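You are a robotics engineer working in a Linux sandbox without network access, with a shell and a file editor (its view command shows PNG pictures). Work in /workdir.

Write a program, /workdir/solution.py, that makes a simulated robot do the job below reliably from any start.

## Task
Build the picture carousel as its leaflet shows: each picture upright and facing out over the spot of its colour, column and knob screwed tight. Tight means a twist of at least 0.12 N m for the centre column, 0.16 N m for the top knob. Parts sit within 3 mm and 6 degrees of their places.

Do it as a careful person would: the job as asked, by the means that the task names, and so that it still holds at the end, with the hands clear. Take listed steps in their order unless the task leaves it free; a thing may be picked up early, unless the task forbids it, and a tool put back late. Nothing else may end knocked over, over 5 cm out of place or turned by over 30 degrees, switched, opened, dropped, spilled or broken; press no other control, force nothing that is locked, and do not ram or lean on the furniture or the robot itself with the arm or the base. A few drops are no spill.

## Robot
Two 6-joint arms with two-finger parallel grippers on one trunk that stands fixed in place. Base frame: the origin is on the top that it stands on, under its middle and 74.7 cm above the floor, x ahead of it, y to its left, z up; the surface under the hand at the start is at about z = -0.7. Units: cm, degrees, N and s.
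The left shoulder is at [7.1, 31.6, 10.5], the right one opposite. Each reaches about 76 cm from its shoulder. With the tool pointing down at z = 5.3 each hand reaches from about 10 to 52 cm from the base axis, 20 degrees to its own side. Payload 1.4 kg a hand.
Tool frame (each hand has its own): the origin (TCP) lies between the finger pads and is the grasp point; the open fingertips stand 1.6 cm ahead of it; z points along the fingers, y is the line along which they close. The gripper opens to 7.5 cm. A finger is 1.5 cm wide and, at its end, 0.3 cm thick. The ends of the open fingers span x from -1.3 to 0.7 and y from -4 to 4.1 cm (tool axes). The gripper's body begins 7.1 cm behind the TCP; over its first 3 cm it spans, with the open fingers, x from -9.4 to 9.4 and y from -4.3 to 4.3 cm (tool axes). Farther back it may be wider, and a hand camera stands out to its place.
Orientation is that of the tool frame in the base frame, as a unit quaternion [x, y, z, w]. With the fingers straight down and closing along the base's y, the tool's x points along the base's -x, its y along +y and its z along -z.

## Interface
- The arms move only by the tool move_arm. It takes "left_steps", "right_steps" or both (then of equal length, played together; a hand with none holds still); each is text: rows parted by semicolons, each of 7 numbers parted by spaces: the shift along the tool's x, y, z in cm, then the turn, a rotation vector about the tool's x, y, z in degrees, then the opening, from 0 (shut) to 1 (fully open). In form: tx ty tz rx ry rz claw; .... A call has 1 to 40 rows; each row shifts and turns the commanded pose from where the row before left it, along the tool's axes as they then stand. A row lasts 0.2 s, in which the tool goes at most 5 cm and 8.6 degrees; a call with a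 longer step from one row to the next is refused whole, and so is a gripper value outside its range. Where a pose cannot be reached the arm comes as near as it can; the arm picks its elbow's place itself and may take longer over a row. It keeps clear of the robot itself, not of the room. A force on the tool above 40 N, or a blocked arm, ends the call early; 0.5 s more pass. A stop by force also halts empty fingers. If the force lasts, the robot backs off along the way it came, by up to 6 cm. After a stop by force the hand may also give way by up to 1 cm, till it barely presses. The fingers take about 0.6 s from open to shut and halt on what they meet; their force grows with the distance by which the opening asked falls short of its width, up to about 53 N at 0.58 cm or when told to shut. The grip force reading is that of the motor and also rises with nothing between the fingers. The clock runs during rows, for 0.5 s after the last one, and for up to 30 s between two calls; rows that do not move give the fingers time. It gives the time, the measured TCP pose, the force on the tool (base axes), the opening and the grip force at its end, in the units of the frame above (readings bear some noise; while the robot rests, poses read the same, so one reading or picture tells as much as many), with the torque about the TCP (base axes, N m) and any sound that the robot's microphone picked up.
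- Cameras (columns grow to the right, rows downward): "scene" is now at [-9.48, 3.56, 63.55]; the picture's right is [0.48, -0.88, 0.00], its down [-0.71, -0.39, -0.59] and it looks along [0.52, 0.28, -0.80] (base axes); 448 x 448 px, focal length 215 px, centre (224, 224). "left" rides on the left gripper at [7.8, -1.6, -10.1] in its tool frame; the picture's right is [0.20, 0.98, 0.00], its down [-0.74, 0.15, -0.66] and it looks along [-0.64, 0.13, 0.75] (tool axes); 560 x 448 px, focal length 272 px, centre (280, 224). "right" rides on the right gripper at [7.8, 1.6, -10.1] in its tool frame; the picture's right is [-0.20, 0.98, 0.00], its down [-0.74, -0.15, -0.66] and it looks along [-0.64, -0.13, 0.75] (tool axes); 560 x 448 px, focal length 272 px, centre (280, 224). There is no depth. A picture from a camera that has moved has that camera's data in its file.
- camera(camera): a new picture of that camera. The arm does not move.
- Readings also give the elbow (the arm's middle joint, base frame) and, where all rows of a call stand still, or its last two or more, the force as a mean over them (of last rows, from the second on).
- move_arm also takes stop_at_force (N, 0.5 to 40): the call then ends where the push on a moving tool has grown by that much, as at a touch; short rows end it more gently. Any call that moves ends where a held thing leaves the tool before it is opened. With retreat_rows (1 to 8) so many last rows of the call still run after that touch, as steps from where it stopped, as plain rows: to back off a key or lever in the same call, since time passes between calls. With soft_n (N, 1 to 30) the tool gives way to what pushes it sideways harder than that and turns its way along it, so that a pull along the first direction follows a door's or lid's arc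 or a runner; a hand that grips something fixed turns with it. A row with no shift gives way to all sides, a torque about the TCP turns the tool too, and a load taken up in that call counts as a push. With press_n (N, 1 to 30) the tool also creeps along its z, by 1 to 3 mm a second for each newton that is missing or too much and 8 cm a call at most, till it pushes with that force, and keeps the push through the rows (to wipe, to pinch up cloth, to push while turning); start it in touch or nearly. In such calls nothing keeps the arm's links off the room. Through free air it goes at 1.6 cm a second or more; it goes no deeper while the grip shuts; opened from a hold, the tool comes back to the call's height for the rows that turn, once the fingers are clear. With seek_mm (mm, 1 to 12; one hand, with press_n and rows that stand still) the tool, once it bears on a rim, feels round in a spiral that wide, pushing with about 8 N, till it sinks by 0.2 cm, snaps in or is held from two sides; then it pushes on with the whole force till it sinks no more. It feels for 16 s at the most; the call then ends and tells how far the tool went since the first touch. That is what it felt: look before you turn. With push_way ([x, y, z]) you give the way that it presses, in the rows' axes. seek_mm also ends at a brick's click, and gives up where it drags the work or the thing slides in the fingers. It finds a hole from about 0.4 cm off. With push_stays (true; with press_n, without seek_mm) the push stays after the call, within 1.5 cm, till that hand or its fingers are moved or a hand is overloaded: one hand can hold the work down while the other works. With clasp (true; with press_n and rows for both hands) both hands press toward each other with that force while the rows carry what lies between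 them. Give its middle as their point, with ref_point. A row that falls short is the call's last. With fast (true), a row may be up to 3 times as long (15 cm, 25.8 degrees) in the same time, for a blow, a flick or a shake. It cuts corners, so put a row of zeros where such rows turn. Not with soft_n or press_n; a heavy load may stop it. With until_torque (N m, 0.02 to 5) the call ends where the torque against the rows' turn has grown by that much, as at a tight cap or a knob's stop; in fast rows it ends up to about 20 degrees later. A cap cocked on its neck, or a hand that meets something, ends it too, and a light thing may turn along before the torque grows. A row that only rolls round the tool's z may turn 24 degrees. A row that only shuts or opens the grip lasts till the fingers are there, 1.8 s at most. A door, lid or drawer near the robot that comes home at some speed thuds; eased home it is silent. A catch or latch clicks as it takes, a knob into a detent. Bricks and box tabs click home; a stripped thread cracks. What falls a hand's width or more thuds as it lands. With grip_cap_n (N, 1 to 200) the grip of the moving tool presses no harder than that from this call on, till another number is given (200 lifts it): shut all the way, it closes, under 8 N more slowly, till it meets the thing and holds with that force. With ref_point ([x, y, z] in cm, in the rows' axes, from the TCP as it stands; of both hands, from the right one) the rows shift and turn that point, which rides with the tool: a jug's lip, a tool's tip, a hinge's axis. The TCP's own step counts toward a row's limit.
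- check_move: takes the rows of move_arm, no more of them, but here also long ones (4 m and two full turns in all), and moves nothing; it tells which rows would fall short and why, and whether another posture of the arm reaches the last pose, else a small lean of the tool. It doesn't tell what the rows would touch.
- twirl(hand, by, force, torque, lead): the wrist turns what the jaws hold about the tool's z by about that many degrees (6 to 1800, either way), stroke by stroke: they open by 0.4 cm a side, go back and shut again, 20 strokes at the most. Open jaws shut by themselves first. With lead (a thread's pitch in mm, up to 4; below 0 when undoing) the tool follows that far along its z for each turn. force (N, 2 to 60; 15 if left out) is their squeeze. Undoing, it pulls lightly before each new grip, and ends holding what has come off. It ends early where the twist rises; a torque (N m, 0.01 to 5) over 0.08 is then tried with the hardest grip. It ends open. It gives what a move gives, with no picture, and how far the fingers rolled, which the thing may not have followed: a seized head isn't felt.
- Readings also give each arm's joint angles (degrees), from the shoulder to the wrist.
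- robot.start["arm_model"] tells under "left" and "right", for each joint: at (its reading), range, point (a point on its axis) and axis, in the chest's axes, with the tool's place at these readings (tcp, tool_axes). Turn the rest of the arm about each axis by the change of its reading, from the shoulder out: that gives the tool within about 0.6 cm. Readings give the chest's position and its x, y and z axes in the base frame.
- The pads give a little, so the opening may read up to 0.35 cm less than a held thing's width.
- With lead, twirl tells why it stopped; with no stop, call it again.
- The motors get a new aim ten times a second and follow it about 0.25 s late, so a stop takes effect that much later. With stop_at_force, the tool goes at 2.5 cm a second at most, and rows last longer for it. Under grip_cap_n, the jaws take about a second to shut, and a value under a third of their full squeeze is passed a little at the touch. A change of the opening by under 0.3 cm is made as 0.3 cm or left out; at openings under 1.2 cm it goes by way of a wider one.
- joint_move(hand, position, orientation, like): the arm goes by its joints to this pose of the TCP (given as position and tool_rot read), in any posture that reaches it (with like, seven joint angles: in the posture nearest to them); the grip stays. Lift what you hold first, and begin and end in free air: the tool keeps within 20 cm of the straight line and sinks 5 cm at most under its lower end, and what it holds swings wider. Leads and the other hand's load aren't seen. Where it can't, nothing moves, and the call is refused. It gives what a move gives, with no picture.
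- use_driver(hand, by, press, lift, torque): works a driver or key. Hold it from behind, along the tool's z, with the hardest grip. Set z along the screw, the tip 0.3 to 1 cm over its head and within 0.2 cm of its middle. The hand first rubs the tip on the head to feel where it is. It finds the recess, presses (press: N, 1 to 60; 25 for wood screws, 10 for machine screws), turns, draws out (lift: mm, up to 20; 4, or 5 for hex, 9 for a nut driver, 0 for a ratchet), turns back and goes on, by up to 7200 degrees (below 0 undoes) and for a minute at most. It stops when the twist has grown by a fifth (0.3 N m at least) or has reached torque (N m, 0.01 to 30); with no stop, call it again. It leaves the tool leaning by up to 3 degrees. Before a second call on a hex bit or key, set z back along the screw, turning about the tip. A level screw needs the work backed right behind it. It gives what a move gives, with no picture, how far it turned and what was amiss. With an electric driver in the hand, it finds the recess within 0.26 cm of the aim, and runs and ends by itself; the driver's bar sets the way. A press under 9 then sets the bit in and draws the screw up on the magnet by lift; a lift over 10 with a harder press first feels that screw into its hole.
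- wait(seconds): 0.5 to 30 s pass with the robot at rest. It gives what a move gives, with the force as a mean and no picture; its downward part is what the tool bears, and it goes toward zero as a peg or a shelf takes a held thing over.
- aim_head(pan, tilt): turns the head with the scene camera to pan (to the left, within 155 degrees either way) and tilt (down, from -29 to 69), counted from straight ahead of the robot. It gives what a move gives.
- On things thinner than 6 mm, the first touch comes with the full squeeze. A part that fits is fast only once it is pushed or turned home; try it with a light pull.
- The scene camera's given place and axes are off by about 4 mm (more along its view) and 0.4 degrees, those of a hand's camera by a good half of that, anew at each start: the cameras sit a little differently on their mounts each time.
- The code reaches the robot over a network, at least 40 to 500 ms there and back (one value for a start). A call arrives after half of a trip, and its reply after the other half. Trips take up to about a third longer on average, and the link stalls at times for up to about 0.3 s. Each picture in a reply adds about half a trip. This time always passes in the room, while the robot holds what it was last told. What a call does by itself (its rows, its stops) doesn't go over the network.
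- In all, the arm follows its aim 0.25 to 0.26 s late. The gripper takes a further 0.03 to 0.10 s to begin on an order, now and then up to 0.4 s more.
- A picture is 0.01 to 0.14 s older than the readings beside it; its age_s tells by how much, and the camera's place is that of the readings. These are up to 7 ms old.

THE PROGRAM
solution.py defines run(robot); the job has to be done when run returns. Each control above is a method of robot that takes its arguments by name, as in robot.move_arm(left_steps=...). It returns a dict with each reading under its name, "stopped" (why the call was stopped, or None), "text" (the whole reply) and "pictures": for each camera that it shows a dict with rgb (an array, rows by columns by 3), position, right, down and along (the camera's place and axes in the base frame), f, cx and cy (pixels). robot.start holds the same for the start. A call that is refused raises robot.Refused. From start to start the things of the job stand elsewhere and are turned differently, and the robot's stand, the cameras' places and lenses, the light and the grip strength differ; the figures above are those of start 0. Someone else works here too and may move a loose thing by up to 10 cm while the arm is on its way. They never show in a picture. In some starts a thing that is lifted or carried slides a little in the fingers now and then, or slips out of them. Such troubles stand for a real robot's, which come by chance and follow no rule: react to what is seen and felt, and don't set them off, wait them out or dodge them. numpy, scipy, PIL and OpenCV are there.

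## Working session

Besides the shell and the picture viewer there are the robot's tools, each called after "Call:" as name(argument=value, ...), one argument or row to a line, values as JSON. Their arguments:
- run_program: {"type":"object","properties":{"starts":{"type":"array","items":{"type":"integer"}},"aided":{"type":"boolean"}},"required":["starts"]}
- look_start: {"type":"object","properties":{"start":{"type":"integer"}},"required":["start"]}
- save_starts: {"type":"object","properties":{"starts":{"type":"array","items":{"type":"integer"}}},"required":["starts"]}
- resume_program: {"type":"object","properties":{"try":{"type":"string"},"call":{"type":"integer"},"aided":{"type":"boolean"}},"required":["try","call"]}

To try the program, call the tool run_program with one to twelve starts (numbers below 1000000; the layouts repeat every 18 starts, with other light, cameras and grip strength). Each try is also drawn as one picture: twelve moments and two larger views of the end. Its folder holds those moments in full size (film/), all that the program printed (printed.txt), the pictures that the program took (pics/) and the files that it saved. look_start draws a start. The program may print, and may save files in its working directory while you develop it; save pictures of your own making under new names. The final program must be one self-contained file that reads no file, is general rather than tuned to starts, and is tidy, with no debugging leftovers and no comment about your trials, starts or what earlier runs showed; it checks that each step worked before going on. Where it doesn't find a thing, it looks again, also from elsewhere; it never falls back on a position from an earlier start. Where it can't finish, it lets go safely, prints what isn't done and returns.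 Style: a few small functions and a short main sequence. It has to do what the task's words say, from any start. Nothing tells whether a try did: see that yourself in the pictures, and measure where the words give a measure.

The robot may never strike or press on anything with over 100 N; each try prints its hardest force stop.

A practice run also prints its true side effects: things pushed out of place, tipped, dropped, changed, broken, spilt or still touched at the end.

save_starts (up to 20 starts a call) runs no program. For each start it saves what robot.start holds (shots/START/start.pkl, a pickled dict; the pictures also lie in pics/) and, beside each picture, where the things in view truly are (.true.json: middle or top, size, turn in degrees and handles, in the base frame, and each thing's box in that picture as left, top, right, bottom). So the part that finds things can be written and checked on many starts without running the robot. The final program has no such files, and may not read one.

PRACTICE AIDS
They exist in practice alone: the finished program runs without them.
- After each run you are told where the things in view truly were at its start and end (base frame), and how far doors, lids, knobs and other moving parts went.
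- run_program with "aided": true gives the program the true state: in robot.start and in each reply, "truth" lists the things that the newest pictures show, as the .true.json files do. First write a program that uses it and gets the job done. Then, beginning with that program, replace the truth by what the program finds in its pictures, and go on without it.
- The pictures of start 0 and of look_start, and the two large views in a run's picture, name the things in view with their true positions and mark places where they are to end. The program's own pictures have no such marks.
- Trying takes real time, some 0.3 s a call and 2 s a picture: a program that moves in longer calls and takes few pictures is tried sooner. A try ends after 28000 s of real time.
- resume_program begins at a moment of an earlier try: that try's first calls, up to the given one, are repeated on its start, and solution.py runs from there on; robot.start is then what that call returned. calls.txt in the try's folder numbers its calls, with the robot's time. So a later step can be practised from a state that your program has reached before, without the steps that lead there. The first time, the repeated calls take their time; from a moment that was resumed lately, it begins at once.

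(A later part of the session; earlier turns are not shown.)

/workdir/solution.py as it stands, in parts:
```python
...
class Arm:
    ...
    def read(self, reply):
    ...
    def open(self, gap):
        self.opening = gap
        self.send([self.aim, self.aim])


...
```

```bash
cd /workdir; cat src/h_job.py
```

```text
# ---------------------------------------------------------------- trying again

def write_off(arm):
    """Notes that the held part has left the fingers: it fell back where it was taken from, or lies under the hand."""
    part, arm.held = arm.held, None
    parent, local, q = part.origin
    if norm((arm.pose() - arm.pose(q))[:2, 3]) < 1:
        part.put(parent, local, standing(0.3, 3))
    else:
        part.put(None, level(part.pose(), 0), standing(2, part.shape.period / 4))
    return part


def withdraw(arm):
    """Draws the hand straight up. Gives the part that it has lost, if any."""
    if arm.parked:
        return None
    lost = write_off(arm) if arm.held and not is_gripped(arm, arm.held) else None
    if not arm.held:
        arm.open(max(arm.opening, min(arm.gap + 1.7, FULL_GAP)))
    arm.move(straight(arm, shift(0, 0, np.clip(24 - arm.pose()[2, 3], 0.1, 11))), 0.3)
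    if not arm.in_step:
        arm.joint_move(arm.aim)
    return lost


def put_back(bench, arm):
    """Sets the held part back where it was taken from."""
    part, (parent, local, q) = arm.held, arm.held.origin
    depth = FITS[part.name].depth if parent is bench.turntable else 1.1
    bench.travel(arm, lifted(arm, q, depth + 3))
    if part.shape in (POST, PICTURE):  # these only stand in their narrow seats
        with suppress(Trouble):
            q = lifted(arm, offer(bench, arm, parent, shift(0, 0, depth) @ local, [0.17, 0.1, 1, 15, 15, 2]), -depth)
    arm.move([q], 0.2)
    part.put(parent, local, standing(0.4, 0))
    let_go(arm, part)


def needs_new_grasp(arm):
    """Parts that are held by a round side turn easily in the fingers; with others it has to be seen."""
    part = arm.held
    turned = tilt_of(arm.pose(part.origin[2]) @ inv(arm.pose()) @ part.pose()) > 8
    return part.shape in (GLIDE, TURNTABLE, COLLAR, KNOB) or (turned and part.shape in (POST, ROOF))


def may_have_fallen(part):
    """Tells whether it is a small round part, or a bare plate that has been lifted."""
    return not part.shape.period or (part.shape in (TURNTABLE, ROOF) and part.origin and part.family() == [part])


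def recover(bench, missing):
    """Draws the hands back, and looks where everything is now."""
    for arm in bench.arms:
        missing = withdraw(arm) or missing
    for arm in sorted(bench.arms, key=lambda arm: bool(arm.held)):
        if arm.held and needs_new_grasp(arm):
            put_back(bench, arm)
        bench.park(arm)
    view = bench.overview()
    for part in bench.looks:
        if not part.parent and part is not bench.column:
            track(view, part)
    if missing and may_have_fallen(missing):
        seek(bench, missing)
    elif missing in bench.looks and not locate(bench, missing) and missing.pose()[2, 3] < 1:
        find(bench, missing)
    if may_have_fallen(bench.turntable):  # it may have pushed the foot, and will hide it again
        locate(bench, bench.foot)


def confirm(bench, part):
    if not locate(bench, part):
        raise Missing(part)


def persist(action, bench, *arguments):
    """Does the action; where it meets trouble, recovers and tries again."""
    for _ in range(4):
        try:
            return action(bench, *arguments)
        except Trouble as trouble:
            print(f"Trying again, since {trouble}.")
            with suppress(Trouble):
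                recover(bench, trouble.part)
    return action(bench, *arguments)


# ---------------------------------------------------------------- joining parts

# For each part: how deep it goes into its seat, how far it is first dipped in, the height above which it
# is taken to rest on the rim, how exactly it has to be turned, the push that seats it, and how often it
# is offered by sight alone before it is felt in.
Fit = namedtuple("Fit", "depth lead rim turn push patience")
FITS = {"glide": Fit(0.8, 0.3, -0.05, 20, 0, 0), "turntable": Fit(0.65, 0.65, -0.32, 20, 6, 0),
        "column": Fit(0.4, 0.4, 0.15, 20, 4, 0), "post": Fit(1.0, 1.0, -0.1, 2, 8, 1),
        "picture": Fit(8.7, 1.3, -0.75, 1.3, 3, 6), "roof": Fit(3.45, 1.3, -0.65, 2, 8, 1),
        "collar": Fit(1.5, 1.2, -0.25, 20, 0, 2), "knob": Fit(0.1, 0.7, -0.35, 20, 0, 2)}
ANY_TURN = rot("z", np.arange(0, 360, 15))


def choose(bench, part, seats, depth):
    """Settles on arm, grasp and seat, and gets the other arm out of the way."""
    choice = plan(bench, part, seats, depth)
    if not choice:
        raise Trouble(f"the {part.name} is out of reach")
    bench.summon(choice[1])
    return choice[1:]


def fetch(bench, part, base, seats):
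    """Takes the part and carries it over the handiest of the seats. Gives the arm and that seat."""
    depth = FITS[part.name].depth
    arm, grasp, number = choose(bench, part, base.pose() @ seats, depth)
    if not arm.held:
        rise = depth + 1 if part.parent is base else 2
        reach(bench, arm, part, grasp)
        hold(arm, part)
        arm.move(straight(arm, shift(0, 0, rise)), 0.4)
        track(bench.look(arm), part)
    pose = base.pose() @ shift(0, 0, depth) @ seats[number] @ inv(part.pose()) @ arm.pose()
    bench.travel(arm, lifted(arm, arm.solve(pose), 3))
    watch(bench, arm, base)
    return arm, seats[number]


def seen_height(view, part, base, seat):
    """The part's height over its seat as the picture shows it, even while the base is lifted or tipped."""
    covariance = base.belief.covariance.copy()
    base.loosen([0.2, 0.2, 0.3, 3, 3, 2])
    measurement, base.belief.covariance = view.match(base)[1], covariance
    return height_over(part, base.pose() @ to_pose(measurement[0] if measurement else np.zeros(6)) @ seat)


def is_fast(bench, arm, base):
    """Pulls lightly at the held part. Tells whether the base comes along."""
    arm.send([arm.q] * 2)
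    q, seat = arm.q, inv(base.pose()) @ arm.held.pose()
    for lift in np.arange(0.6, 3, 0.2):
        arm.send([lifted(arm, q, lift)] * 2)
        if height_over(arm.held, base.pose() @ seat) > 0.42:
            break
    fast = seen_height(bench.look(arm), arm.held, base, seat) < 0.18
    arm.move([q], 0.2)
    return fast


def catches(bench, arm, height):
    """Presses and turns the held part on its stud. Tells whether the thread has caught."""
    press(arm, 4)
    way = arc(bench, arm, height)[1]
    stroke(arm, way, 6)
    bench.turntable.loosen(sliding(0.1, 15))
    track(bench.look(arm), bench.turntable)
    if is_fast(bench, arm, bench.turntable):
        return True
    arm.move(way[::-2])
    return False


def has_entered(bench, arm, base, mouth):
    """Tells whether the held part is in. A post may have tipped the turntable instead, and the collar itself."""
    part, depth = arm.held, FITS[arm.held.name].lead / 2
    if part is bench.knob:
        return catches(bench, arm, mouth[2, 3])
    sunk = height_over(part, base.pose() @ mouth) < -depth
    if sunk and part.shape in (POST, COLLAR):
        check_hold(view := bench.look(arm), arm)
        return seen_height(view, part, base, mouth) < -depth
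    return sunk


def comes_off(bench, arm, base, mouth):
    """Lifts the held part off the mouth. A post that takes the turntable along is in after all, and is lowered again."""
    q = arm.q
    arm.move([lifted(arm, q, 1.5)], 0.3)
    stuck = arm.held.shape is POST and seen_height(bench.look(arm), arm.held, base, mouth) < -0.1
    if stuck:
        arm.move([q], 0.2)
    return not stuck


def enter(bench, arm, base, mouth):
    """Feels the held part into the mouth of its seat."""
    part, fit = arm.held, FITS[arm.held.name]
    if part is bench.column:  # it sinks in so little that the height of its stud has to be felt first
        dip(arm, offer(bench, arm, base, shift(0.65) @ mouth, [0.2, 0.2, 1, 2, 2, fit.turn]), 1.0)
        if height_over(part, base.pose() @ mouth) < -0.85:
            raise Missing(base)
        touch(part, base, mouth)
        arm.move([lifted(arm, arm.q, 1.5)], 0.3)
    for attempt, turn in enumerate((0, 0, 0, -1.9, 1.9, -3.3, 3.3)):  # feeling cannot search the way that the turntable turns along
        aim = shift(*(rot("z", turn) @ mouth - mouth)[:3, 3]) @ mouth
        dip(arm, offer(bench, arm, base, aim, [0.12, 0.12, 1, 2, 2, fit.turn]), fit.lead)
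        if part.shape is GLIDE and attempt == 2:  # the fingertips may be in its way; it can be taken anew from here
            return
        if height_over(part, base.pose() @ mouth) > fit.rim:
            touch(part, base, mouth)
        if attempt >= fit.patience:
            feel(arm, base.pose() @ aim, fit.lead / 2)
        if has_entered(bench, arm, base, mouth) or not comes_off(bench, arm, base, mouth):
            return
        arm.grip.loosen([0.08, 0, 0.12, 0, 1, 0])
    raise Trouble(f"the {part.name} does not go in")


def set_in(bench, arm, base, seat):
    """Enters the held part into its seat and pushes it home."""
    part, fit = arm.held, FITS[arm.held.name]
    enter(bench, arm, base, shift(0, 0, fit.depth) @ seat)
    if fit.depth > 1:
        arm.move(straight(arm, base.pose() @ seat @ inv(part.pose())), 0.2)
    for force in fit.push * np.array([1, 1.4, 1.8]) if fit.push else []:
        press(arm, force)
        height = height_over(part, base.pose() @ seat)
        if height < -1.3:
            raise Missing(base)
        if -0.45 < height < 0.2:
            return
    if fit.push and height_over(part, base.pose() @ seat) > 0.5:
        raise Trouble(f"the {part.name} does not go home")


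def mount(bench, part, base, seats):
    """Brings the part into a seat, lets it go and checks that it sits there."""
    arm, seat = fetch(bench, part, base, seats)
    set_in(bench, arm, base, seat)
    part.put(base, seat, standing(0.03, 0.5))
    let_go(arm, part)
    view = bench.look(arm)
    track(view, base)
    part.loosen([0.05, 0.05, 0.8, 1, 1, 1])
    if not view.fit(part, part.shape.least):
        raise Missing(part)
    if height_over(part, base.pose() @ seat) > 0.5:
        raise Trouble(f"the {part.name} stands too high")


def post_tops(bench, view, seat, lean):
    """Measures how the loose posts beside a picture's seat lean. Gives the places of their tops, seen from the seat."""
    tops = []
    for post in sorted(bench.posts, key=lambda post: norm((post.local - seat)[:3, 3]))[:2]:
        upright = level(post.local, 0.75)
        post.put(bench.turntable, upright, [0, 0, 0, lean, lean, 0.3])
        view.fit(post, 0.33)
        tops.append(tuple(apply(inv(seat) @ post.local, 9.7 * UP)[0, :2]))
        post.put(bench.turntable, upright, np.zeros(6))
    return np.array(sorted(tops))


def slide_down(bench, arm, seat, along, across):
    """Slides the held picture down its grooves, entering this far off their middle. Tells whether it has come all the way."""
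    def lean_of_mouth(view):
        one, other = post_tops(bench, view, seat, 2.5)[:, 1]
        return shift(along, across + (one + other) / 2) @ rot("z", np.degrees((other - one) / SOCKETS[0, 0]))

    table, picture, fit = bench.turntable, arm.held, FITS["picture"]
    mouth = shift(0, 0, fit.depth) @ seat
    dip(arm, offer(bench, arm, table, mouth, [0.17, 0.08, 1, 2, 2, fit.turn], lean_of_mouth), fit.lead)
    if height_over(picture, table.pose() @ mouth) > fit.rim:
        return False
    arm.move(straight(arm, table.pose() @ shift(0, 0, 4) @ seat @ inv(picture.pose())), 0.2)
    track(bench.look(arm), table)
    arm.move(straight(arm, table.pose() @ seat @ inv(picture.pose())), 0.2)
    press(arm, fit.push)
    return height_over(picture, table.pose() @ seat) < 0.6


def slot(bench, picture, seat):
    """Brings the picture into its seat between two posts. An edge that has missed its groove spreads them."""
    table = bench.turntable
    arm, _ = fetch(bench, picture, table, seat[None])
    for offset in (0, 0), (0, 0), (-0.35, 0), (0, 0.14), (0, -0.14), (0.35, 0), (-0.2, 0.2), (-0.2, -0.2):
        if slide_down(bench, arm, seat, *offset):
            break
        arm.move(straight(arm, shift(0, 0, FITS["picture"].depth + 1.3 - height_over(picture, table.pose() @ seat))), 0.25)
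    else:
        raise Trouble("the picture does not go in")
    picture.put(table, seat, standing(0.03, 0.5))
    let_go(arm, picture)
    track(view := bench.look(arm), table)
    if np.ptp(post_tops(bench, view, seat, 4)[:, 0]) > SOCKETS[0, 0] + 0.7:
        picture.loosen([0.1, 0.3, 0.6, 2, 2, 4])
        raise Trouble("the picture is wedged")


def on_axis(part, table, height):
    """The seat at this height on the turntable's axis, turned as the part is now."""
    return shift(0, 0, height) @ rot("z", yaw_of(inv(table.pose()) @ part.pose()))


def arc(bench, arm, height):
    """Joint angles that turn the held part clockwise at this height, in steps of 7.5 degrees as far as the arm can.

    Gives the whole arc and its rest from here on.
    """
    pose, grasp = bench.turntable.pose() @ on_axis(arm.held, bench.turntable, height), inv(arm.held.pose()) @ arm.pose()
    q = arm.solve(pose @ rot("z", np.arange(180, -181, -7.5)) @ grasp)
    free = np.isfinite(effort(q)) & (bench.clearance(arm, q - SHOULDER, gap_for(arm.held)) > 0.1)
    first, last = 24 - np.argmin([*free[23::-1], False]), 24 + np.argmin([*free[25:], False])
    return q[first + (last - first) % (int(arm.held.shape.period / 7.5) or 1):last + 1], q[24:last + 1]


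def stroke(arm, way, force):
    """Turns the held part along the way with a growing push. Gives the twist against the turn at its end."""
    centre, forces = arm.held.pose()[:3, 3], np.interp(np.arange(len(way)) - len(way), [-9, -5], [min(10, force), force])
    goals = [q + arm.strain(q, centre, -push * UP) for q, push in zip(way, forces)]
    arm.move(goals[:-5:2] + goals[-5:], 2)
    return arm.reply[arm.name + "_torque"][2]


def tighten(arm, way, tight):
    """Turns the held part till it is tight. The push on it brakes the turntable, which slips before the thread can strip."""
    part, twists, rise, force = arm.held, [], 0, 150 * tight + 8
    while len(twists) < 3 or rise < 1.4 * tight:
        if len(way) < 4 or len(twists) * len(way) * 7.5 > 3600:
            raise Trouble(f"the {part.name} does not get tight")
        arm.send([arm.q] * 2)
        arm.open(gap_for(part) + 0.4)
        arm.move(way[::-3], 3)
        grip(arm, part)
        twists.append(stroke(arm, way, force))
        rise = twists[-1] - min(np.median(twists[:4]), 0.11)
        if rise > 0.08 and arm.reply[arm.name + "_contact_force"][2] < 31:
            force += 3
    arm.send([arm.q] * 2)
    print(f"The {part.name} is tight: the twist rose by {rise:.2f} N m.")


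def screw(bench, part, start, home, tight):
    """Sets the part on its stud, unless it is there already, and screws it tight."""
    table = bench.turntable
    if part.parent is table and norm(part.local[:2, 3]) < 1:
        arm, grasp, _ = choose(bench, part, part.pose()[None], 0)
        reach(bench, arm, part, grasp)
        hold(arm, part)
    else:
        arm, seat = fetch(bench, part, table, shift(0, 0, start) @ ANY_TURN)
        set_in(bench, arm, table, seat)
    try:
        whole, rest = arc(bench, arm, home)
        stroke(arm, rest, 3)
        tighten(arm, whole, tight)
    finally:
        table.loosen(sliding(0.1, 18))
        track(bench.look(arm), table)
        part.put(table, on_axis(part, table, home), standing(0.02, 2))
        let_go(arm, part)


def turn_table(bench, heading):
    """Turns the turntable by its column to this heading."""
    column, table = bench.column, bench.turntable
    for count in range(int(abs(wrap(heading - yaw_of(table.pose()))) / 100) + 1, 0, -1):
        turns = rot("z", np.linspace(0, wrap(heading - yaw_of(table.pose())) / count, 15))
        arm, grasp, _ = choose(bench, column, column.pose() @ turns[-1:], 0)
        reach(bench, arm, column, grasp)
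        arm.move([q + arm.strain(q, column.pose()[:3, 3], -3 * UP) for q in arm.solve(column.pose() @ turns @ grasp)])
        table.local = table.local @ turns[-1]
        table.loosen(sliding(0.1, 4))
        let_go(arm, column)
        track(bench.look(arm), table)


def present(bench, part, seats, turns):
    """Gives the turntable that one of these turns which makes it easiest to bring the part into its seat."""
    table, pose, costs = bench.turntable, bench.turntable.local, {}
    for turn in turns:
        table.local = pose @ rot("z", turn)
        if choice := plan(bench, part, table.pose() @ seats, FITS[part.name].depth):
            costs[turn] = choice[0] + 0.6 * (turn != 0) + abs(turn) / 400
    table.local = pose
    if turn := min(costs, key=costs.get, default=0):
        persist(turn_table, bench, yaw_of(pose) + turn)


def draw_near(bench, plate):
    """While the plate lies too far off to be taken, drags it nearer with the fingertips at one of its holes."""
    arm = min(bench.arms, key=lambda arm: arm.distance(plate.pose()))
    for force in (5, 7, 9):
        if arm.distance(plate.pose()) < 61:
            return
        confirm(bench, plate)
        hole = min(plate.pose() @ shift(*SOCKETS.T, 0.6), key=arm.distance)
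        trail = shift(*hole[:3, 3]) @ rot("z", arm.bearing(hole[:3, 3])) @ shift(np.arange(0.8, 42 - arm.distance(hole), -2))
        way = arm.solve(trail @ rot("y", 128) @ rot("z", -35 * arm.side) @ shift(-0.7, 0, -1.55))
        if np.isinf(effort(way)).any():
            raise Trouble(f"the {plate.name} is out of reach")
        bench.summon(arm)
        arm.opening = 0
        bench.travel(arm, lifted(arm, way[0], 3))
        arm.move([q + arm.strain(q, pose[:3, 3], -force * UP) for q, pose in zip(way, trail)], 0.2)
        arm.in_step = False
        arm.move([lifted(arm, arm.q, 6)], 0.4)
        plate.put(None, trail[-1] @ inv(trail[0]) @ plate.pose(), standing(3, 15))
        if not locate(bench, plate):
            find(bench, plate)


def set_aside(bench, part, base, spots):
    """Stands the part on one of these spots on the base, from where it can be taken in a handier way."""
    arm, spot = fetch(bench, part, base, np.concatenate(spots[:, None] @ ANY_TURN))
    dip(arm, offer(bench, arm, base, spot, [0.4, 0.4, 1, 2, 2, 30]), 0.7)
    part.put(base, level(inv(base.pose()) @ part.pose(), spot[2, 3]), standing(0.3, 3))
    let_go(arm, part)


def tell_colours(bench, part, patches, orders):
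    """For each colour, the number of the patch on the part that has it. The numbers are in one of these orders."""
    misfit, orders = np.zeros((6, 6)), np.array(orders)
    for view in inspect(bench, part):
        if track(view, part):
            hues = [view.hue(apply(part.pose(), patch)) for patch in patches]
            misfit += np.nan_to_num(wrap(np.subtract.outer(list(COLOURS.values()), hues))).clip(-70, 70) ** 2
            costs = misfit[range(6), orders].sum(1)
            if misfit.any(0).sum() >= 5 and np.sort(costs)[1] > costs.min() + 20 ** 2:
                return dict(zip(COLOURS, orders[costs.argmin()]))
    raise Missing(part)


# ---------------------------------------------------------------- the leaflet's steps

def get_ready(bench):
    persist(survey, bench)
    for arm in bench.arms:
        persist(calibrate, bench, arm)


def fit_glides(bench):
    persist(confirm, bench, bench.foot)
    for glide, pocket in zip(bench.glides, POCKETS):
        persist(mount, bench, glide, bench.foot, shift(*pocket, 1.2) @ ANY_TURN)


def fit_turntable(bench):
    persist(mount, bench, bench.turntable, bench.foot, shift(0, 0, 2.3) @ ANY_TURN)
    bench.turntable.put(None, level(bench.turntable.pose(), 2.3), standing(0.1, 1))
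    bench.glide_heading = yaw_of(bench.foot.pose())
    bench.foot.put(bench.turntable, shift(0, 0, -2.3), standing(0.03, 0))


def fit_column(bench):
    table = bench.turntable
    persist(confirm, bench, bench.column)
    if min(arm.distance(bench.column.pose()) for arm in bench.arms) > 61:  # the hand that gets there leans too much for screwing
        over_glides = rot("z", bench.glide_heading - yaw_of(table.pose()) + np.arange(0, 360, 120)) @ shift(3.9, 0, 1.75)
        persist(set_aside, bench, bench.column, table, over_glides)
    persist(screw, bench, bench.column, 4.1, 3.5, 0.12)


def fit_posts(bench):
    heading, distance = yaw_of(bench.turntable.pose()), bench.arms[0].distance
    turn = wrap(bench.glide_heading + 30 - heading, 60)  # a push on a socket right beyond a glide could lever the plate off its pin
    if abs(turn) > 6:
        persist(turn_table, bench, heading + turn)
    sockets = [rot("z", 60 * k) @ shift(SOCKETS[0, 0], 0, 0.75) for k in range(6)]
    sockets.sort(key=lambda socket: -distance(bench.turntable.pose() @ socket))
    for post, socket in zip(sorted(bench.posts, key=lambda post: distance(post.pose())), sockets):
        seats = socket @ rot("z", np.arange(0, 360, 120))
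        present(bench, post, seats, range(-120, 181, 60))
        persist(mount, bench, post, bench.turntable, seats)


def fit_pictures(bench):
    table, border = bench.turntable, np.array([(x, -0.15, 8.35) for x in np.linspace(-2.4, 2.4, 9)])
    dots, borders = [at_height(ring(5, 0.2, 0, spot), 1.75) for spot in SPOTS], [apply(picture.local, border) for picture in bench.pictures]
    spots = persist(tell_colours, bench, table, dots, [np.roll(range(6), turn) for turn in range(6)])
    pictures = persist(tell_colours, bench, bench.picture_rack, borders, list(permutations(range(6))))
    for colour in COLOURS:
        picture = bench.pictures[pictures[colour]]
        seat = rot("z", 120 + 60 * spots[colour]) @ shift(0, -5.72, 1.75)
        present(bench, picture, seat[None], range(-165, 181, 15))
        persist(slot, bench, picture, seat)


def fit_roof(bench):
    persist(draw_near, bench, bench.roof)
    persist(mount, bench, bench.roof, bench.turntable, shift(0, 0, 10.5) @ rot("z", np.arange(0, 360, 60)))


def fit_collar(bench):
    persist(mount, bench, bench.collar, bench.turntable, shift(0, 0, 12.45) @ ANY_TURN)


def fit_knob(bench):
    seats, rack = bench.turntable.pose() @ shift(0, 0, 13.85) @ ANY_TURN, bench.picture_rack
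    arm = persist(choose, bench, bench.knob, seats, 0)[0]
    if arm.distance(seats[0]) > max(39, bench.other(arm).distance(seats[0])):  # a stretched arm screws badly: pass the knob on
        spots = shift([-3.1, -3.1, 3.1, 3.1], [-6, 6, -6, 6], 1.6)
        persist(set_aside, bench, bench.knob, rack, min(spots, key=lambda spot: bench.other(arm).distance(rack.pose() @ spot))[None])
    persist(screw, bench, bench.knob, 13.85, 13.25, 0.16)


def run(robot):
    bench = Bench(robot)
    steps = {"survey": get_ready, "glides": fit_glides, "turntable": fit_turntable, "column": fit_column, "posts": fit_posts,
             "pictures": fit_pictures, "roof": fit_roof, "collar": fit_collar, "knob": fit_knob}
    try:
        for name, step in list(steps.items()):
            step(bench)
            del steps[name]
        print("The carousel is built.")
    except Trouble as trouble:
        print(f"Giving up, since {trouble}. Not done: {', '.join(steps)}.")
    for arm in bench.arms:
        with suppress(Trouble):
            withdraw(arm)
            if arm.held:
                put_back(bench, arm)
            bench.park(arm)
```

```bash
cd /workdir; cat src/[a-z]_*.py > solution.py; python3 -c "import ast;ast.parse(open('solution.py').read())"; python3 -m pyflakes solution.py 2>&1 | head; wc solution.py; cp -r src dev/src_050
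```

```text
python3.13: No module named pyflakes
 1779 11008 88134 solution.py
```

Call:
run_program(
  starts=[500,501,502,503,504,505,506,507,508,509,510,511],
)

```text
start 500: the program ran to its end; ended at 2082 s after 1208 calls; force stops 0; side effects: none; picture: runs/050_start500/film.png
truly, at the start (base frame, cm): carousel foot middle [22.2, -20.5, 1.3], turned -7.0 degrees; nylon glide middle [47.1, -31.0, 0.8], turned 86.0 degrees; nylon glide middle [46.8, -34.6, 0.8], turned 86.0 degrees; nylon glide middle [46.5, -38.2, 0.8], turned 86.0 degrees; turntable middle [22.1, -0.3, 2.1], turned -90.0 degrees; grooved post middle [42.0, 6.1, 5.6], turned -55.0 degrees; grooved post middle [42.3, 1.4, 5.6], turned -55.0 degrees; grooved post middle [42.7, -3.4, 5.6], turned -55.0 degrees; grooved post middle [46.7, 6.5, 5.6], turned -55.0 degrees; grooved post middle [47.1, 1.7, 5.6], turned -55.0 degrees; grooved post middle [47.5, -3.0, 5.6], turned -55.0 degrees; small red picture middle [32.9, -44.0, 4.5], turned -85.0 degrees; small yellow picture middle [26.0, -35.7, 4.5], turned -85.0 degrees; small green picture middle [38.3, -34.7, 4.5], turned -85.0 degrees; small orange picture middle [39.0, -43.5, 4.5], turned -85.0 degrees; small purple picture middle [32.1, -35.2, 4.5], turned -85.0 degrees
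truly, at the end (base frame, cm): turntable middle [22.2, -20.5, 4.3], turned -53.0 degrees; grooved post middle [24.8, -14.5, 8.1], turned 67.0 degrees; grooved post middle [28.7, -19.7, 8.1], turned 7.0 degrees; grooved post middle [26.2, -25.8, 8.1], turned -53.0 degrees; grooved post middle [18.2, -15.3, 8.1], turned 7.0 degrees; grooved post middle [15.7, -21.4, 8.1], turned -53.0 degrees; grooved post middle [19.6, -26.6, 8.1], turned -113.0 degrees; small red picture middle [27.4, -22.7, 8.2], turned 67.0 degrees; small yellow picture middle [26.8, -17.1, 8.2], turned 127.0 degrees; small green picture middle [21.5, -14.9, 8.2], turned -173.0 degrees; small blue picture middle [17.0, -18.3, 8.2], turned -113.0 degrees; small orange picture middle [17.7, -24.0, 8.2], turned -53.0 degrees; small purple picture middle [23.0, -26.2, 8.2], turned 8.0 degrees; carousel roof middle [22.2, -20.5, 13.6], turned -173.0 degrees; centre column middle [22.2, -20.5, 10.9], turned -47.0 degrees; top knob middle [22.2, -20.5, 16.4], turned 16.0 degrees
The column is tight: the twist rose by 0.20 N m.
The knob is tight: the twist rose by 0.23 N m.
The carousel is built.

start 501: the program ran to its end; ended at 1685 s after 965 calls; force stops 0; side effects: none; picture: runs/050_start501/film.png
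truly, at the start (base frame, cm): carousel foot middle [16.0, 11.7, 1.3], turned -99.0 degrees; turntable middle [25.6, 30.6, 2.1], turned -98.0 degrees; grooved post middle [39.3, 34.5, 5.6], turned -62.0 degrees; grooved post middle [39.1, 29.7, 5.6], turned -62.0 degrees; grooved post middle [39.0, 24.9, 5.6], turned -62.0 degrees; grooved post middle [44.1, 34.4, 5.6], turned -62.0 degrees; grooved post middle [43.9, 29.6, 5.6], turned -62.0 degrees; grooved post middle [43.8, 24.8, 5.6], turned -62.0 degrees; small red picture middle [24.5, -14.2, 4.6], turned -92.0 degrees; small yellow picture middle [18.6, -5.2, 4.6], turned -92.0 degrees; small green picture middle [31.0, -5.6, 4.6], turned -92.0 degrees; small blue picture middle [18.3, -14.0, 4.6], turned -92.0 degrees; small orange picture middle [30.7, -14.4, 4.6], turned -92.0 degrees; small purple picture middle [24.8, -5.4, 4.6], turned -92.0 degrees; carousel roof middle [12.3, 52.9, 0.8], turned -114.0 degrees; brass collar middle [40.2, -9.6, 0.7], turned 90.0 degrees
truly, at the end (base frame, cm): turntable middle [16.0, 11.7, 4.4], turned -178.0 degrees; grooved post middle [22.5, 11.9, 8.1], turned -117.0 degrees; grooved post middle [12.9, 5.9, 8.1], turned -118.0 degrees; grooved post middle [12.5, 17.3, 8.1], turned -117.0 degrees; grooved post middle [9.4, 11.5, 8.1], turned -178.0 degrees; grooved post middle [19.0, 17.5, 8.1], turned -178.0 degrees; small red picture middle [11.1, 8.7, 8.2], turned -58.0 degrees; carousel roof middle [15.9, 11.7, 13.6], turned 62.0 degrees; brass collar middle [15.9, 11.7, 15.0], turned 46.0 degrees; top knob middle [16.0, 11.7, 16.4], turned -45.0 degrees
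The column is tight: the twist rose by 0.19 N m.
The knob is tight: the twist rose by 0.27 N m.
The carousel is built.

start 502: the program ran to its end; ended at 1398 s after 954 calls; force stops 0; side effects: none; picture: runs/050_start502/film.png
truly, at the start (base frame, cm): carousel foot middle [26.0, -6.4, 1.2], turned 144.0 degrees; nylon glide middle [42.6, -14.1, 0.6], turned 105.0 degrees; nylon glide middle [43.5, -17.6, 0.6], turned 105.0 degrees; nylon glide middle [44.4, -21.1, 0.6], turned 105.0 degrees; turntable middle [16.8, 14.5, 1.9], turned 32.0 degrees; grooved post middle [39.2, 22.5, 5.5], turned -54.0 degrees; grooved post middle [39.7, 17.8, 5.5], turned -54.0 degrees; grooved post middle [40.2, 13.0, 5.5], turned -54.0 degrees; grooved post middle [44.0, 23.0, 5.5], turned -54.0 degrees; grooved post middle [44.5, 18.3, 5.5], turned -54.0 degrees; grooved post middle [45.0, 13.5, 5.5], turned -54.0 degrees; small red picture middle [31.2, -27.7, 4.4], turned -84.0 degrees; small yellow picture middle [24.1, -19.6, 4.4], turned -84.0 degrees; small green picture middle [36.5, -18.3, 4.4], turned -84.0 degrees; small blue picture middle [25.0, -28.4, 4.4], turned -84.0 degrees; small orange picture middle [37.3, -27.1, 4.4], turned -84.0 degrees
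truly, at the end (base frame, cm): turntable middle [26.0, -6.4, 4.2], turned 172.0 degrees; grooved post middle [22.0, -11.6, 7.9], turned 112.0 degrees; grooved post middle [19.5, -5.5, 7.9], turned 171.0 degrees; grooved post middle [23.6, -0.3, 7.9], turned 112.0 degrees; grooved post middle [30.1, -1.2, 7.9], turned 172.0 degrees; small red picture middle [20.7, -8.5, 8.1], turned -68.0 degrees; small orange picture middle [26.9, -0.8, 8.1], turned 172.0 degrees; small purple picture middle [21.6, -2.9, 8.1], turned -128.0 degrees; carousel roof middle [26.0, -6.4, 13.5], turned 112.0 degrees; centre column middle [26.0, -6.4, 10.8], turned 23.0 degrees; top knob middle [26.0, -6.4, 16.3], turned 31.0 degrees
The column is tight: the twist rose by 0.23 N m.
The knob is tight: the twist rose by 0.28 N m.
The carousel is built.

start 503: the program ran to its end; ended at 1749 s after 1011 calls; force stops 0; side effects: none; picture: runs/050_start503/film.png
truly, at the start (base frame, cm): carousel foot middle [33.2, -4.3, 1.3], turned 5.0 degrees; nylon glide middle [44.6, -18.6, 0.8], turned 91.0 degrees; nylon glide middle [44.7, -22.2, 0.8], turned 91.0 degrees; nylon glide middle [44.7, -25.8, 0.8], turned 91.0 degrees; turntable middle [14.8, 14.6, 2.1], turned -8.0 degrees; grooved post middle [44.0, 21.0, 5.6], turned -61.0 degrees; grooved post middle [43.9, 16.2, 5.6], turned -61.0 degrees; grooved post middle [43.9, 11.4, 5.6], turned -61.0 degrees; grooved post middle [48.8, 21.0, 5.6], turned -61.0 degrees; grooved post middle [48.7, 16.2, 5.6], turned -61.0 degrees; grooved post middle [48.7, 11.4, 5.6], turned -61.0 degrees; small red picture middle [30.1, -28.0, 4.6], turned -91.0 degrees; small yellow picture middle [24.1, -19.1, 4.6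], turned -91.0 degrees; small green picture middle [36.5, -19.2, 4.6], turned -91.0 degrees; small blue picture middle [24.0, -27.9, 4.6], turned -91.0 degrees; small orange picture middle [36.3, -28.0, 4.6], turned -91.0 degrees
truly, at the end (base frame, cm): turntable middle [33.2, -4.3, 4.4], turned 167.0 degrees; grooved post middle [28.7, -9.1, 8.1], turned -133.0 degrees; grooved post middle [26.8, -2.8, 8.1], turned 167.0 degrees; grooved post middle [31.3, 2.0, 8.1], turned -133.0 degrees; grooved post middle [37.7, 0.5, 8.1], turned 167.0 degrees; small red picture middle [27.8, -6.0, 8.2], turned -73.0 degrees; small purple picture middle [29.1, -0.4, 8.2], turned -133.0 degrees; carousel roof middle [33.2, -4.3, 13.6], turned 46.0 degrees; centre column middle [33.2, -4.3, 10.9], turned 14.0 degrees; top knob middle [33.2, -4.3, 16.4], turned 26.0 degrees
The column is tight: the twist rose by 0.28 N m.
The knob is tight: the twist rose by 0.29 N m.
The carousel is built.

start 504: the program ran to its end; ended at 1261 s after 867 calls; force stops 0; side effects: none; picture: runs/050_start504/film.png
truly, at the start (base frame, cm): carousel foot middle [24.4, 12.1, 0.8], turned 128.0 degrees; turntable middle [25.5, 34.0, 1.6], turned -18.0 degrees; grooved post middle [46.2, 37.8, 5.1], turned -63.0 degrees; grooved post middle [46.0, 33.0, 5.1], turned -63.0 degrees; grooved post middle [45.7, 28.2, 5.1], turned -63.0 degrees; grooved post middle [51.0, 37.5, 5.1], turned -63.0 degrees; grooved post middle [50.8, 32.7, 5.1], turned -63.0 degrees; grooved post middle [50.5, 27.9, 5.1], turned -63.0 degrees; small red picture middle [30.3, -10.6, 4.1], turned -93.0 degrees; small yellow picture middle [24.6, -1.4, 4.1], turned -93.0 degrees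; small green picture middle [37.0, -2.2, 4.1], turned -93.0 degrees; small blue picture middle [24.1, -10.2, 4.1], turned -93.0 degrees; small orange picture middle [36.5, -10.9, 4.1], turned -93.0 degrees; small purple picture middle [30.8, -1.8, 4.1], turned -93.0 degrees; carousel roof middle [23.9, 55.6, 0.3], turned -70.0 degrees; centre column middle [49.7, 43.0, 4.5], turned -86.0 degrees
truly, at the end (base frame, cm): turntable middle [24.5, 12.1, 3.9], turned -174.0 degrees; grooved post middle [17.9, 11.4, 7.6], turned -174.0 degrees; grooved post middle [21.8, 6.1, 7.6], turned -114.0 degrees; grooved post middle [27.1, 18.1, 7.6], turned -174.0 degrees; grooved post middle [20.5, 17.4, 7.6], turned 127.0 degrees; grooved post middle [31.0, 12.8, 7.6], turned -114.0 degrees; small red picture middle [19.8, 8.8, 7.7], turned -54.0 degrees; small blue picture middle [29.0, 15.4, 7.7], turned 127.0 degrees; small purple picture middle [19.3, 14.4, 7.7], turned -114.0 degrees; carousel roof middle [24.4, 12.1, 13.1], turned 126.0 degrees; brass collar middle [24.4, 12.1, 14.5], turned 22.0 degrees; top knob middle [24.5, 12.1, 15.9], turned -94.0 degrees
The column is tight: the twist rose by 0.20 N m.
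The knob is tight: the twist rose by 0.27 N m.
The carousel is built.

start 505: the program ran to its end; ended at 1487 s after 970 calls; force stops 0; side effects: none; picture: runs/050_start505/film.png
truly, at the start (base frame, cm): carousel foot middle [35.1, 10.1, 0.6], turned -65.0 degrees; nylon glide middle [44.6, -7.9, 0.1], turned 85.0 degrees; nylon glide middle [44.3, -11.5, 0.1], turned 85.0 degrees; turntable middle [30.6, 32.6, 1.4], turned -10.0 degrees; grooved post middle [47.9, 31.2, 4.9], turned -66.0 degrees; grooved post middle [47.3, 26.5, 4.9], turned -66.0 degrees; grooved post middle [46.8, 21.7, 4.9], turned -66.0 degrees; grooved post middle [52.6, 30.7, 4.9], turned -66.0 degrees; grooved post middle [52.1, 25.9, 4.9], turned -66.0 degrees; grooved post middle [51.6, 21.2, 4.9], turned -66.0 degrees; small red picture middle [29.3, -16.2, 3.8], turned -96.0 degrees; small yellow picture middle [24.2, -6.7, 3.8], turned -96.0 degrees; small green picture middle [36.5, -8.1, 3.8], turned -96.0 degrees; small blue picture middle [23.2, -15.5, 3.8], turned -96.0 degrees; small orange picture middle [35.5, -16.9, 3.8], turned -96.0 degrees; small purple picture middle [30.3, -7.4, 3.8], turned -96.0 degrees
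truly, at the end (base frame, cm): turntable middle [35.2, 10.1, 3.6], turned -117.0 degrees; grooved post middle [31.6, 15.6, 7.4], turned 3.0 degrees; grooved post middle [38.2, 16.0, 7.4], turned -57.0 degrees; grooved post middle [41.8, 10.4, 7.4], turned 3.0 degrees; grooved post middle [32.2, 4.2, 7.4], turned 3.0 degrees; grooved post middle [28.6, 9.7, 7.4], turned -57.0 degrees; small blue picture middle [34.9, 15.8, 7.5], turned -177.0 degrees; small orange picture middle [30.1, 12.6, 7.5], turned -117.0 degrees; small purple picture middle [30.4, 7.0, 7.5], turned -56.0 degrees; carousel roof middle [35.2, 10.0, 12.9], turned -117.0 degrees; brass collar middle [35.2, 10.0, 14.2], turned 131.0 degrees; top knob middle [35.2, 10.1, 15.7], turned 9.0 degrees
The column is tight: the twist rose by 0.21 N m.
The knob is tight: the twist rose by 0.33 N m.
The carousel is built.

start 506: the program ran to its end; ended at 1444 s after 863 calls; force stops 0; side effects: none; picture: runs/050_start506/film.png
truly, at the start (base frame, cm): carousel foot middle [23.8, 17.2, 1.4], turned -122.0 degrees; turntable middle [24.8, 35.8, 2.2], turned -89.0 degrees; grooved post middle [38.7, 40.8, 5.7], turned -63.0 degrees; grooved post middle [38.5, 36.0, 5.7], turned -63.0 degrees; grooved post middle [38.2, 31.3, 5.7], turned -63.0 degrees; grooved post middle [43.5, 40.6, 5.7], turned -63.0 degrees; grooved post middle [43.3, 35.8, 5.7], turned -63.0 degrees; grooved post middle [43.0, 31.0, 5.7], turned -63.0 degrees; small red picture middle [22.8, -7.5, 4.7], turned -93.0 degrees; small yellow picture middle [17.1, 1.6, 4.7], turned -93.0 degrees; small green picture middle [29.5, 0.9, 4.7], turned -93.0 degrees; small blue picture middle [16.6,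 -7.1, 4.7], turned -93.0 degrees; small orange picture middle [29.0, -7.9, 4.7], turned -93.0 degrees; small purple picture middle [23.3, 1.3, 4.7], turned -93.0 degrees; carousel roof middle [27.8, 59.2, 0.9], turned -3.0 degrees; brass collar middle [39.0, -7.1, 0.8], turned 88.0 degrees
truly, at the end (base frame, cm): turntable middle [23.8, 17.2, 4.5], turned 145.0 degrees; grooved post middle [17.8, 14.5, 8.2], turned -155.0 degrees; grooved post middle [23.2, 10.6, 8.2], turned -95.0 degrees; grooved post middle [24.4, 23.8, 8.2], turned -156.0 degrees; grooved post middle [18.4, 21.0, 8.2], turned -95.0 degrees; grooved post middle [29.7, 20.0, 8.2], turned -95.0 degrees; small red picture middle [18.1, 17.8, 8.3], turned -95.0 degrees; small yellow picture middle [20.5, 12.6, 8.3], turned -35.0 degrees; small orange picture middle [27.0, 21.9, 8.3], turned 144.0 degrees; small purple picture middle [21.4, 22.4, 8.3], turned -155.0 degrees; carousel roof middle [23.7, 17.2, 13.7], turned 145.0 degrees; brass collar middle [23.7, 17.2, 15.1], turned 6.0 degrees; top knob middle [23.7, 17.2, 16.5], turned -103.0 degrees
The column is tight: the twist rose by 0.18 N m.
The knob is tight: the twist rose by 0.29 N m.
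The carousel is built.

start 507: the program ran to its end; ended at 1667 s after 957 calls; force stops 0; side effects: none; picture: runs/050_start507/film.png
truly, at the start (base frame, cm): carousel foot middle [18.8, 9.0, 0.6], turned -30.0 degrees; nylon glide middle [43.5, -7.7, 0.1], turned 83.0 degrees; turntable middle [30.2, 31.3, 1.4], turned -95.0 degrees; grooved post middle [43.3, 35.8, 4.9], turned -61.0 degrees; grooved post middle [43.2, 31.0, 4.9], turned -61.0 degrees; grooved post middle [43.0, 26.2, 4.9], turned -61.0 degrees; grooved post middle [48.1, 35.7, 4.9], turned -61.0 degrees; grooved post middle [48.0, 30.9, 4.9], turned -61.0 degrees; grooved post middle [47.8, 26.1, 4.9], turned -61.0 degrees; small red picture middle [29.0, -13.1, 3.9], turned -91.0 degrees; small yellow picture middle [23.0, -4.2, 3.9], turned -91.0 degrees; small green picture middle [35.4, -4.4, 3.9], turned -91.0 degrees; small blue picture middle [22.8, -12.9, 3.9], turned -91.0 degrees; small orange picture middle [35.2, -13.2, 3.9], turned -91.0 degrees; small purple picture middle [29.2, -4.3, 3.9], turned -91.0 degrees; carousel roof middle [28.3, 53.7, 0.1], turned 168.0 degrees
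truly, at the end (base frame, cm): turntable middle [18.7, 9.0, 3.7], turned -162.0 degrees; grooved post middle [25.0, 11.1, 7.4], turned -102.0 degrees; grooved post middle [17.3, 2.6, 7.4], turned -103.0 degrees; grooved post middle [13.8, 13.4, 7.4], turned -102.0 degrees; grooved post middle [12.5, 7.0, 7.4], turned -162.0 degrees; grooved post middle [20.1, 15.5, 7.4], turned -42.0 degrees; small red picture middle [15.0, 4.8, 7.5], turned -42.0 degrees; small orange picture middle [16.9, 14.4, 7.5], turned -162.0 degrees; small purple picture middle [13.2, 10.2, 7.5], turned -102.0 degrees; carousel roof middle [18.8, 9.1, 12.9], turned 18.0 degrees; brass collar middle [18.8, 9.1, 14.3], turned 116.0 degrees; centre column middle [18.7, 9.0, 10.2], turned 155.0 degrees; top knob middle [18.7, 9.0, 15.7], turned -1.0 degrees
The column is tight: the twist rose by 0.23 N m.
The knob is tight: the twist rose by 0.29 N m.
The carousel is built.

start 508: the program ran to its end; ended at 1508 s after 990 calls; force stops 0; side effects: none; picture: runs/050_start508/film.png
truly, at the start (base frame, cm): carousel foot middle [27.7, 29.6, 1.5], turned 92.0 degrees; turntable middle [19.8, 51.2, 2.2], turned -16.0 degrees; grooved post middle [44.3, 55.8, 5.8], turned -63.0 degrees; grooved post middle [44.1, 51.0, 5.8], turned -63.0 degrees; grooved post middle [43.8, 46.2, 5.8], turned -63.0 degrees; grooved post middle [49.1, 55.5, 5.8], turned -63.0 degrees; grooved post middle [48.9, 50.7, 5.8], turned -63.0 degrees; grooved post middle [48.6, 45.9, 5.8], turned -63.0 degrees; small red picture middle [28.6, 7.4, 4.7], turned -93.0 degrees; small yellow picture middle [22.9, 16.5, 4.7], turned -93.0 degrees; small green picture middle [35.2, 15.8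, 4.7], turned -93.0 degrees; small blue picture middle [22.4, 7.7, 4.7], turned -93.0 degrees; small orange picture middle [34.8, 7.0, 4.7], turned -93.0 degrees; small purple picture middle [29.1, 16.1, 4.7], turned -93.0 degrees; carousel roof middle [14.7, 73.6, 0.9], turned -101.0 degrees; centre column middle [51.4, 61.1, 5.2], turned -95.0 degrees
truly, at the end (base frame, cm): turntable middle [27.7, 29.7, 4.5], turned -154.0 degrees; grooved post middle [28.1, 36.3, 8.2], turned -34.0 degrees; grooved post middle [33.6, 32.6, 8.2], turned -94.0 degrees; grooved post middle [22.2, 33.3, 8.2], turned 27.0 degrees; grooved post middle [21.8, 26.7, 8.2], turned -154.0 degrees; grooved post middle [27.3, 23.1, 8.2], turned -94.0 degrees; small red picture middle [24.5, 25.0, 8.4], turned -33.0 degrees; small orange picture middle [25.1, 34.8, 8.4], turned -154.0 degrees; small purple picture middle [22.0, 30.0, 8.4], turned -94.0 degrees; carousel roof middle [27.6, 29.7, 13.7], turned 86.0 degrees; brass collar middle [27.6, 29.7, 15.1], turned 21.0 degrees; top knob middle [27.7, 29.7, 16.5], turned -84.0 degrees
The column is tight: the twist rose by 0.21 N m.
The knob is tight: the twist rose by 0.25 N m.
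The carousel is built.

start 509: the program ran to its end; ended at 1528 s after 980 calls; force stops 0; side effects: none; picture: runs/050_start509/film.png
truly, at the start (base frame, cm): carousel foot middle [25.9, -0.1, 1.0], turned 10.0 degrees; nylon glide middle [41.8, -9.7, 0.5], turned 98.0 degrees; nylon glide middle [42.3, -13.2, 0.5], turned 98.0 degrees; turntable middle [22.0, 24.7, 1.8], turned 19.0 degrees; grooved post middle [40.1, 27.0, 5.3], turned -59.0 degrees; grooved post middle [40.1, 22.2, 5.3], turned -59.0 degrees; grooved post middle [40.2, 17.4, 5.3], turned -59.0 degrees; grooved post middle [44.9, 27.0, 5.3], turned -59.0 degrees; grooved post middle [44.9, 22.2, 5.3], turned -59.0 degrees; grooved post middle [45.0, 17.4, 5.3], turned -59.0 degrees; small red picture middle [27.7, -22.4, 4.3], turned -89.0 degrees; small yellow picture middle [21.4, -13.7, 4.3], turned -89.0 degrees; small green picture middle [33.8, -13.5, 4.3], turned -89.0 degrees; small blue picture middle [21.5, -22.5, 4.3], turned -89.0 degrees; small orange picture middle [33.9, -22.3, 4.3], turned -89.0 degrees; small purple picture middle [27.6, -13.6, 4.3], turned -89.0 degrees
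truly, at the end (base frame, cm): turntable middle [25.8, 0.0, 4.1], turned 104.0 degrees; grooved post middle [19.5, 1.9, 7.8], turned 164.0 degrees; grooved post middle [24.3, 6.4, 7.8], turned 103.0 degrees; grooved post middle [21.1, -4.6, 7.8], turned 104.0 degrees; grooved post middle [30.6, 4.5, 7.8], turned 45.0 degrees; grooved post middle [32.2, -1.9, 7.8], turned 104.0 degrees; small red picture middle [21.9, 4.1, 7.9], turned -136.0 degrees; small yellow picture middle [20.3, -1.3, 7.9], turned -77.0 degrees; small orange picture middle [31.4, 1.4, 7.9], turned 103.0 degrees; small purple picture middle [27.4, 5.4, 7.9], turned 164.0 degrees; carousel roof middle [25.9, 0.0, 13.3], turned -77.0 degrees; centre column middle [25.8, 0.0, 10.6], turned -45.0 degrees; top knob middle [25.8, 0.0, 16.1], turned -49.0 degrees
The column is tight: the twist rose by 0.22 N m.
The knob is tight: the twist rose by 0.28 N m.
The carousel is built.

start 510: the program ran to its end; ended at 1670 s after 1022 calls; force stops 0; side effects: none; picture: runs/050_start510/film.png
truly, at the start (base frame, cm): carousel foot middle [38.7, 10.0, 1.5], turned -147.0 degrees; nylon glide middle [43.8, -8.0, 1.0], turned 85.0 degrees; nylon glide middle [43.5, -11.6, 1.0], turned 85.0 degrees; nylon glide middle [43.2, -15.2, 1.0], turned 85.0 degrees; turntable middle [22.9, 31.0, 2.3], turned -166.0 degrees; grooved post middle [45.3, 31.8, 5.8], turned -65.0 degrees; grooved post middle [44.9, 27.0, 5.8], turned -65.0 degrees; grooved post middle [44.5, 22.2, 5.8], turned -65.0 degrees; grooved post middle [50.1, 31.4, 5.8], turned -65.0 degrees; grooved post middle [49.7, 26.6, 5.8], turned -65.0 degrees; grooved post middle [49.3, 21.8, 5.8], turned -65.0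 degrees; small red picture middle [28.2, -16.2, 4.7], turned -95.0 degrees; small yellow picture middle [22.8, -6.9, 4.7], turned -95.0 degrees; small green picture middle [35.1, -7.9, 4.7], turned -95.0 degrees; small blue picture middle [22.0, -15.7, 4.7], turned -95.0 degrees; small orange picture middle [34.4, -16.7, 4.7], turned -95.0 degrees
truly, at the end (base frame, cm): turntable middle [38.7, 10.0, 4.5], turned -106.0 degrees; grooved post middle [34.2, 14.7, 8.2], turned 134.0 degrees; grooved post middle [32.3, 8.4, 8.2], turned -165.0 degrees; grooved post middle [36.9, 3.6, 8.2], turned 133.0 degrees; grooved post middle [45.1, 11.6, 8.2], turned 134.0 degrees; grooved post middle [40.6, 16.3, 8.2], turned -166.0 degrees; small blue picture middle [37.4, 15.5, 8.4], turned -166.0 degrees; small orange picture middle [33.3, 11.5, 8.4], turned -106.0 degrees; small purple picture middle [34.6, 6.1, 8.4], turned -46.0 degrees; carousel roof middle [38.7, 9.9, 13.8], turned 74.0 degrees; brass collar middle [38.8, 9.9, 15.1], turned 96.0 degrees; top knob middle [38.7, 10.0, 16.6], turned 35.0 degrees
The column is tight: the twist rose by 0.22 N m.
The knob is tight: the twist rose by 0.33 N m.
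The carousel is built.

start 511: the simulator could not run this start; take another
```

```bash
cd /workdir; cat src/[a-z]_*.py | cmp - solution.py && echo same; for d in runs/050_*; do echo "$d: $(ls $d | tr '\n' ' ')"; cat $d/printed.txt 2>/dev/null | head -8; done; ls runs/050_start500/film
```

```text
same
runs/050_start500: calls.txt film film.png pics printed.txt solution.py 
The column is tight: the twist rose by 0.20 N m.
The knob is tight: the twist rose by 0.23 N m.
The carousel is built.
runs/050_start501: calls.txt film film.png pics printed.txt solution.py 
The column is tight: the twist rose by 0.19 N m.
The knob is tight: the twist rose by 0.27 N m.
The carousel is built.
runs/050_start502: calls.txt film film.png pics printed.txt solution.py 
The column is tight: the twist rose by 0.23 N m.
The knob is tight: the twist rose by 0.28 N m.
The carousel is built.
runs/050_start503: calls.txt film film.png pics printed.txt solution.py 
The column is tight: the twist rose by 0.28 N m.
The knob is tight: the twist rose by 0.29 N m.
The carousel is built.
runs/050_start504: calls.txt film film.png pics printed.txt solution.py 
The column is tight: the twist rose by 0.20 N m.
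The knob is tight: the twist rose by 0.27 N m.
The carousel is built.
runs/050_start505: calls.txt film film.png pics printed.txt solution.py 
The column is tight: the twist rose by 0.21 N m.
The knob is tight: the twist rose by 0.33 N m.
The carousel is built.
runs/050_start506: calls.txt film film.png pics printed.txt solution.py 
The column is tight: the twist rose by 0.18 N m.
The knob is tight: the twist rose by 0.29 N m.
The carousel is built.
runs/050_start507: calls.txt film film.png pics printed.txt solution.py 
The column is tight: the twist rose by 0.23 N m.
The knob is tight: the twist rose by 0.29 N m.
The carousel is built.
runs/050_start508: calls.txt film film.png pics printed.txt solution.py 
The column is tight: the twist rose by 0.21 N m.
The knob is tight: the twist rose by 0.25 N m.
The carousel is built.
runs/050_start509: calls.txt film film.png pics printed.txt solution.py 
The column is tight: the twist rose by 0.22 N m.
The knob is tight: the twist rose by 0.28 N m.
The carousel is built.
runs/050_start510: calls.txt film film.png pics printed.txt solution.py 
The column is tight: the twist rose by 0.22 N m.
The knob is tight: the twist rose by 0.33 N m.
The carousel is built.
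00_0s.png
01_44s.png
02_118s.png
03_187s.png
04_291s.png
05_553s.png
06_685s.png
07_940s.png
08_1162s.png
09_1430s.png
10_1951s.png
11_2082s.png
```

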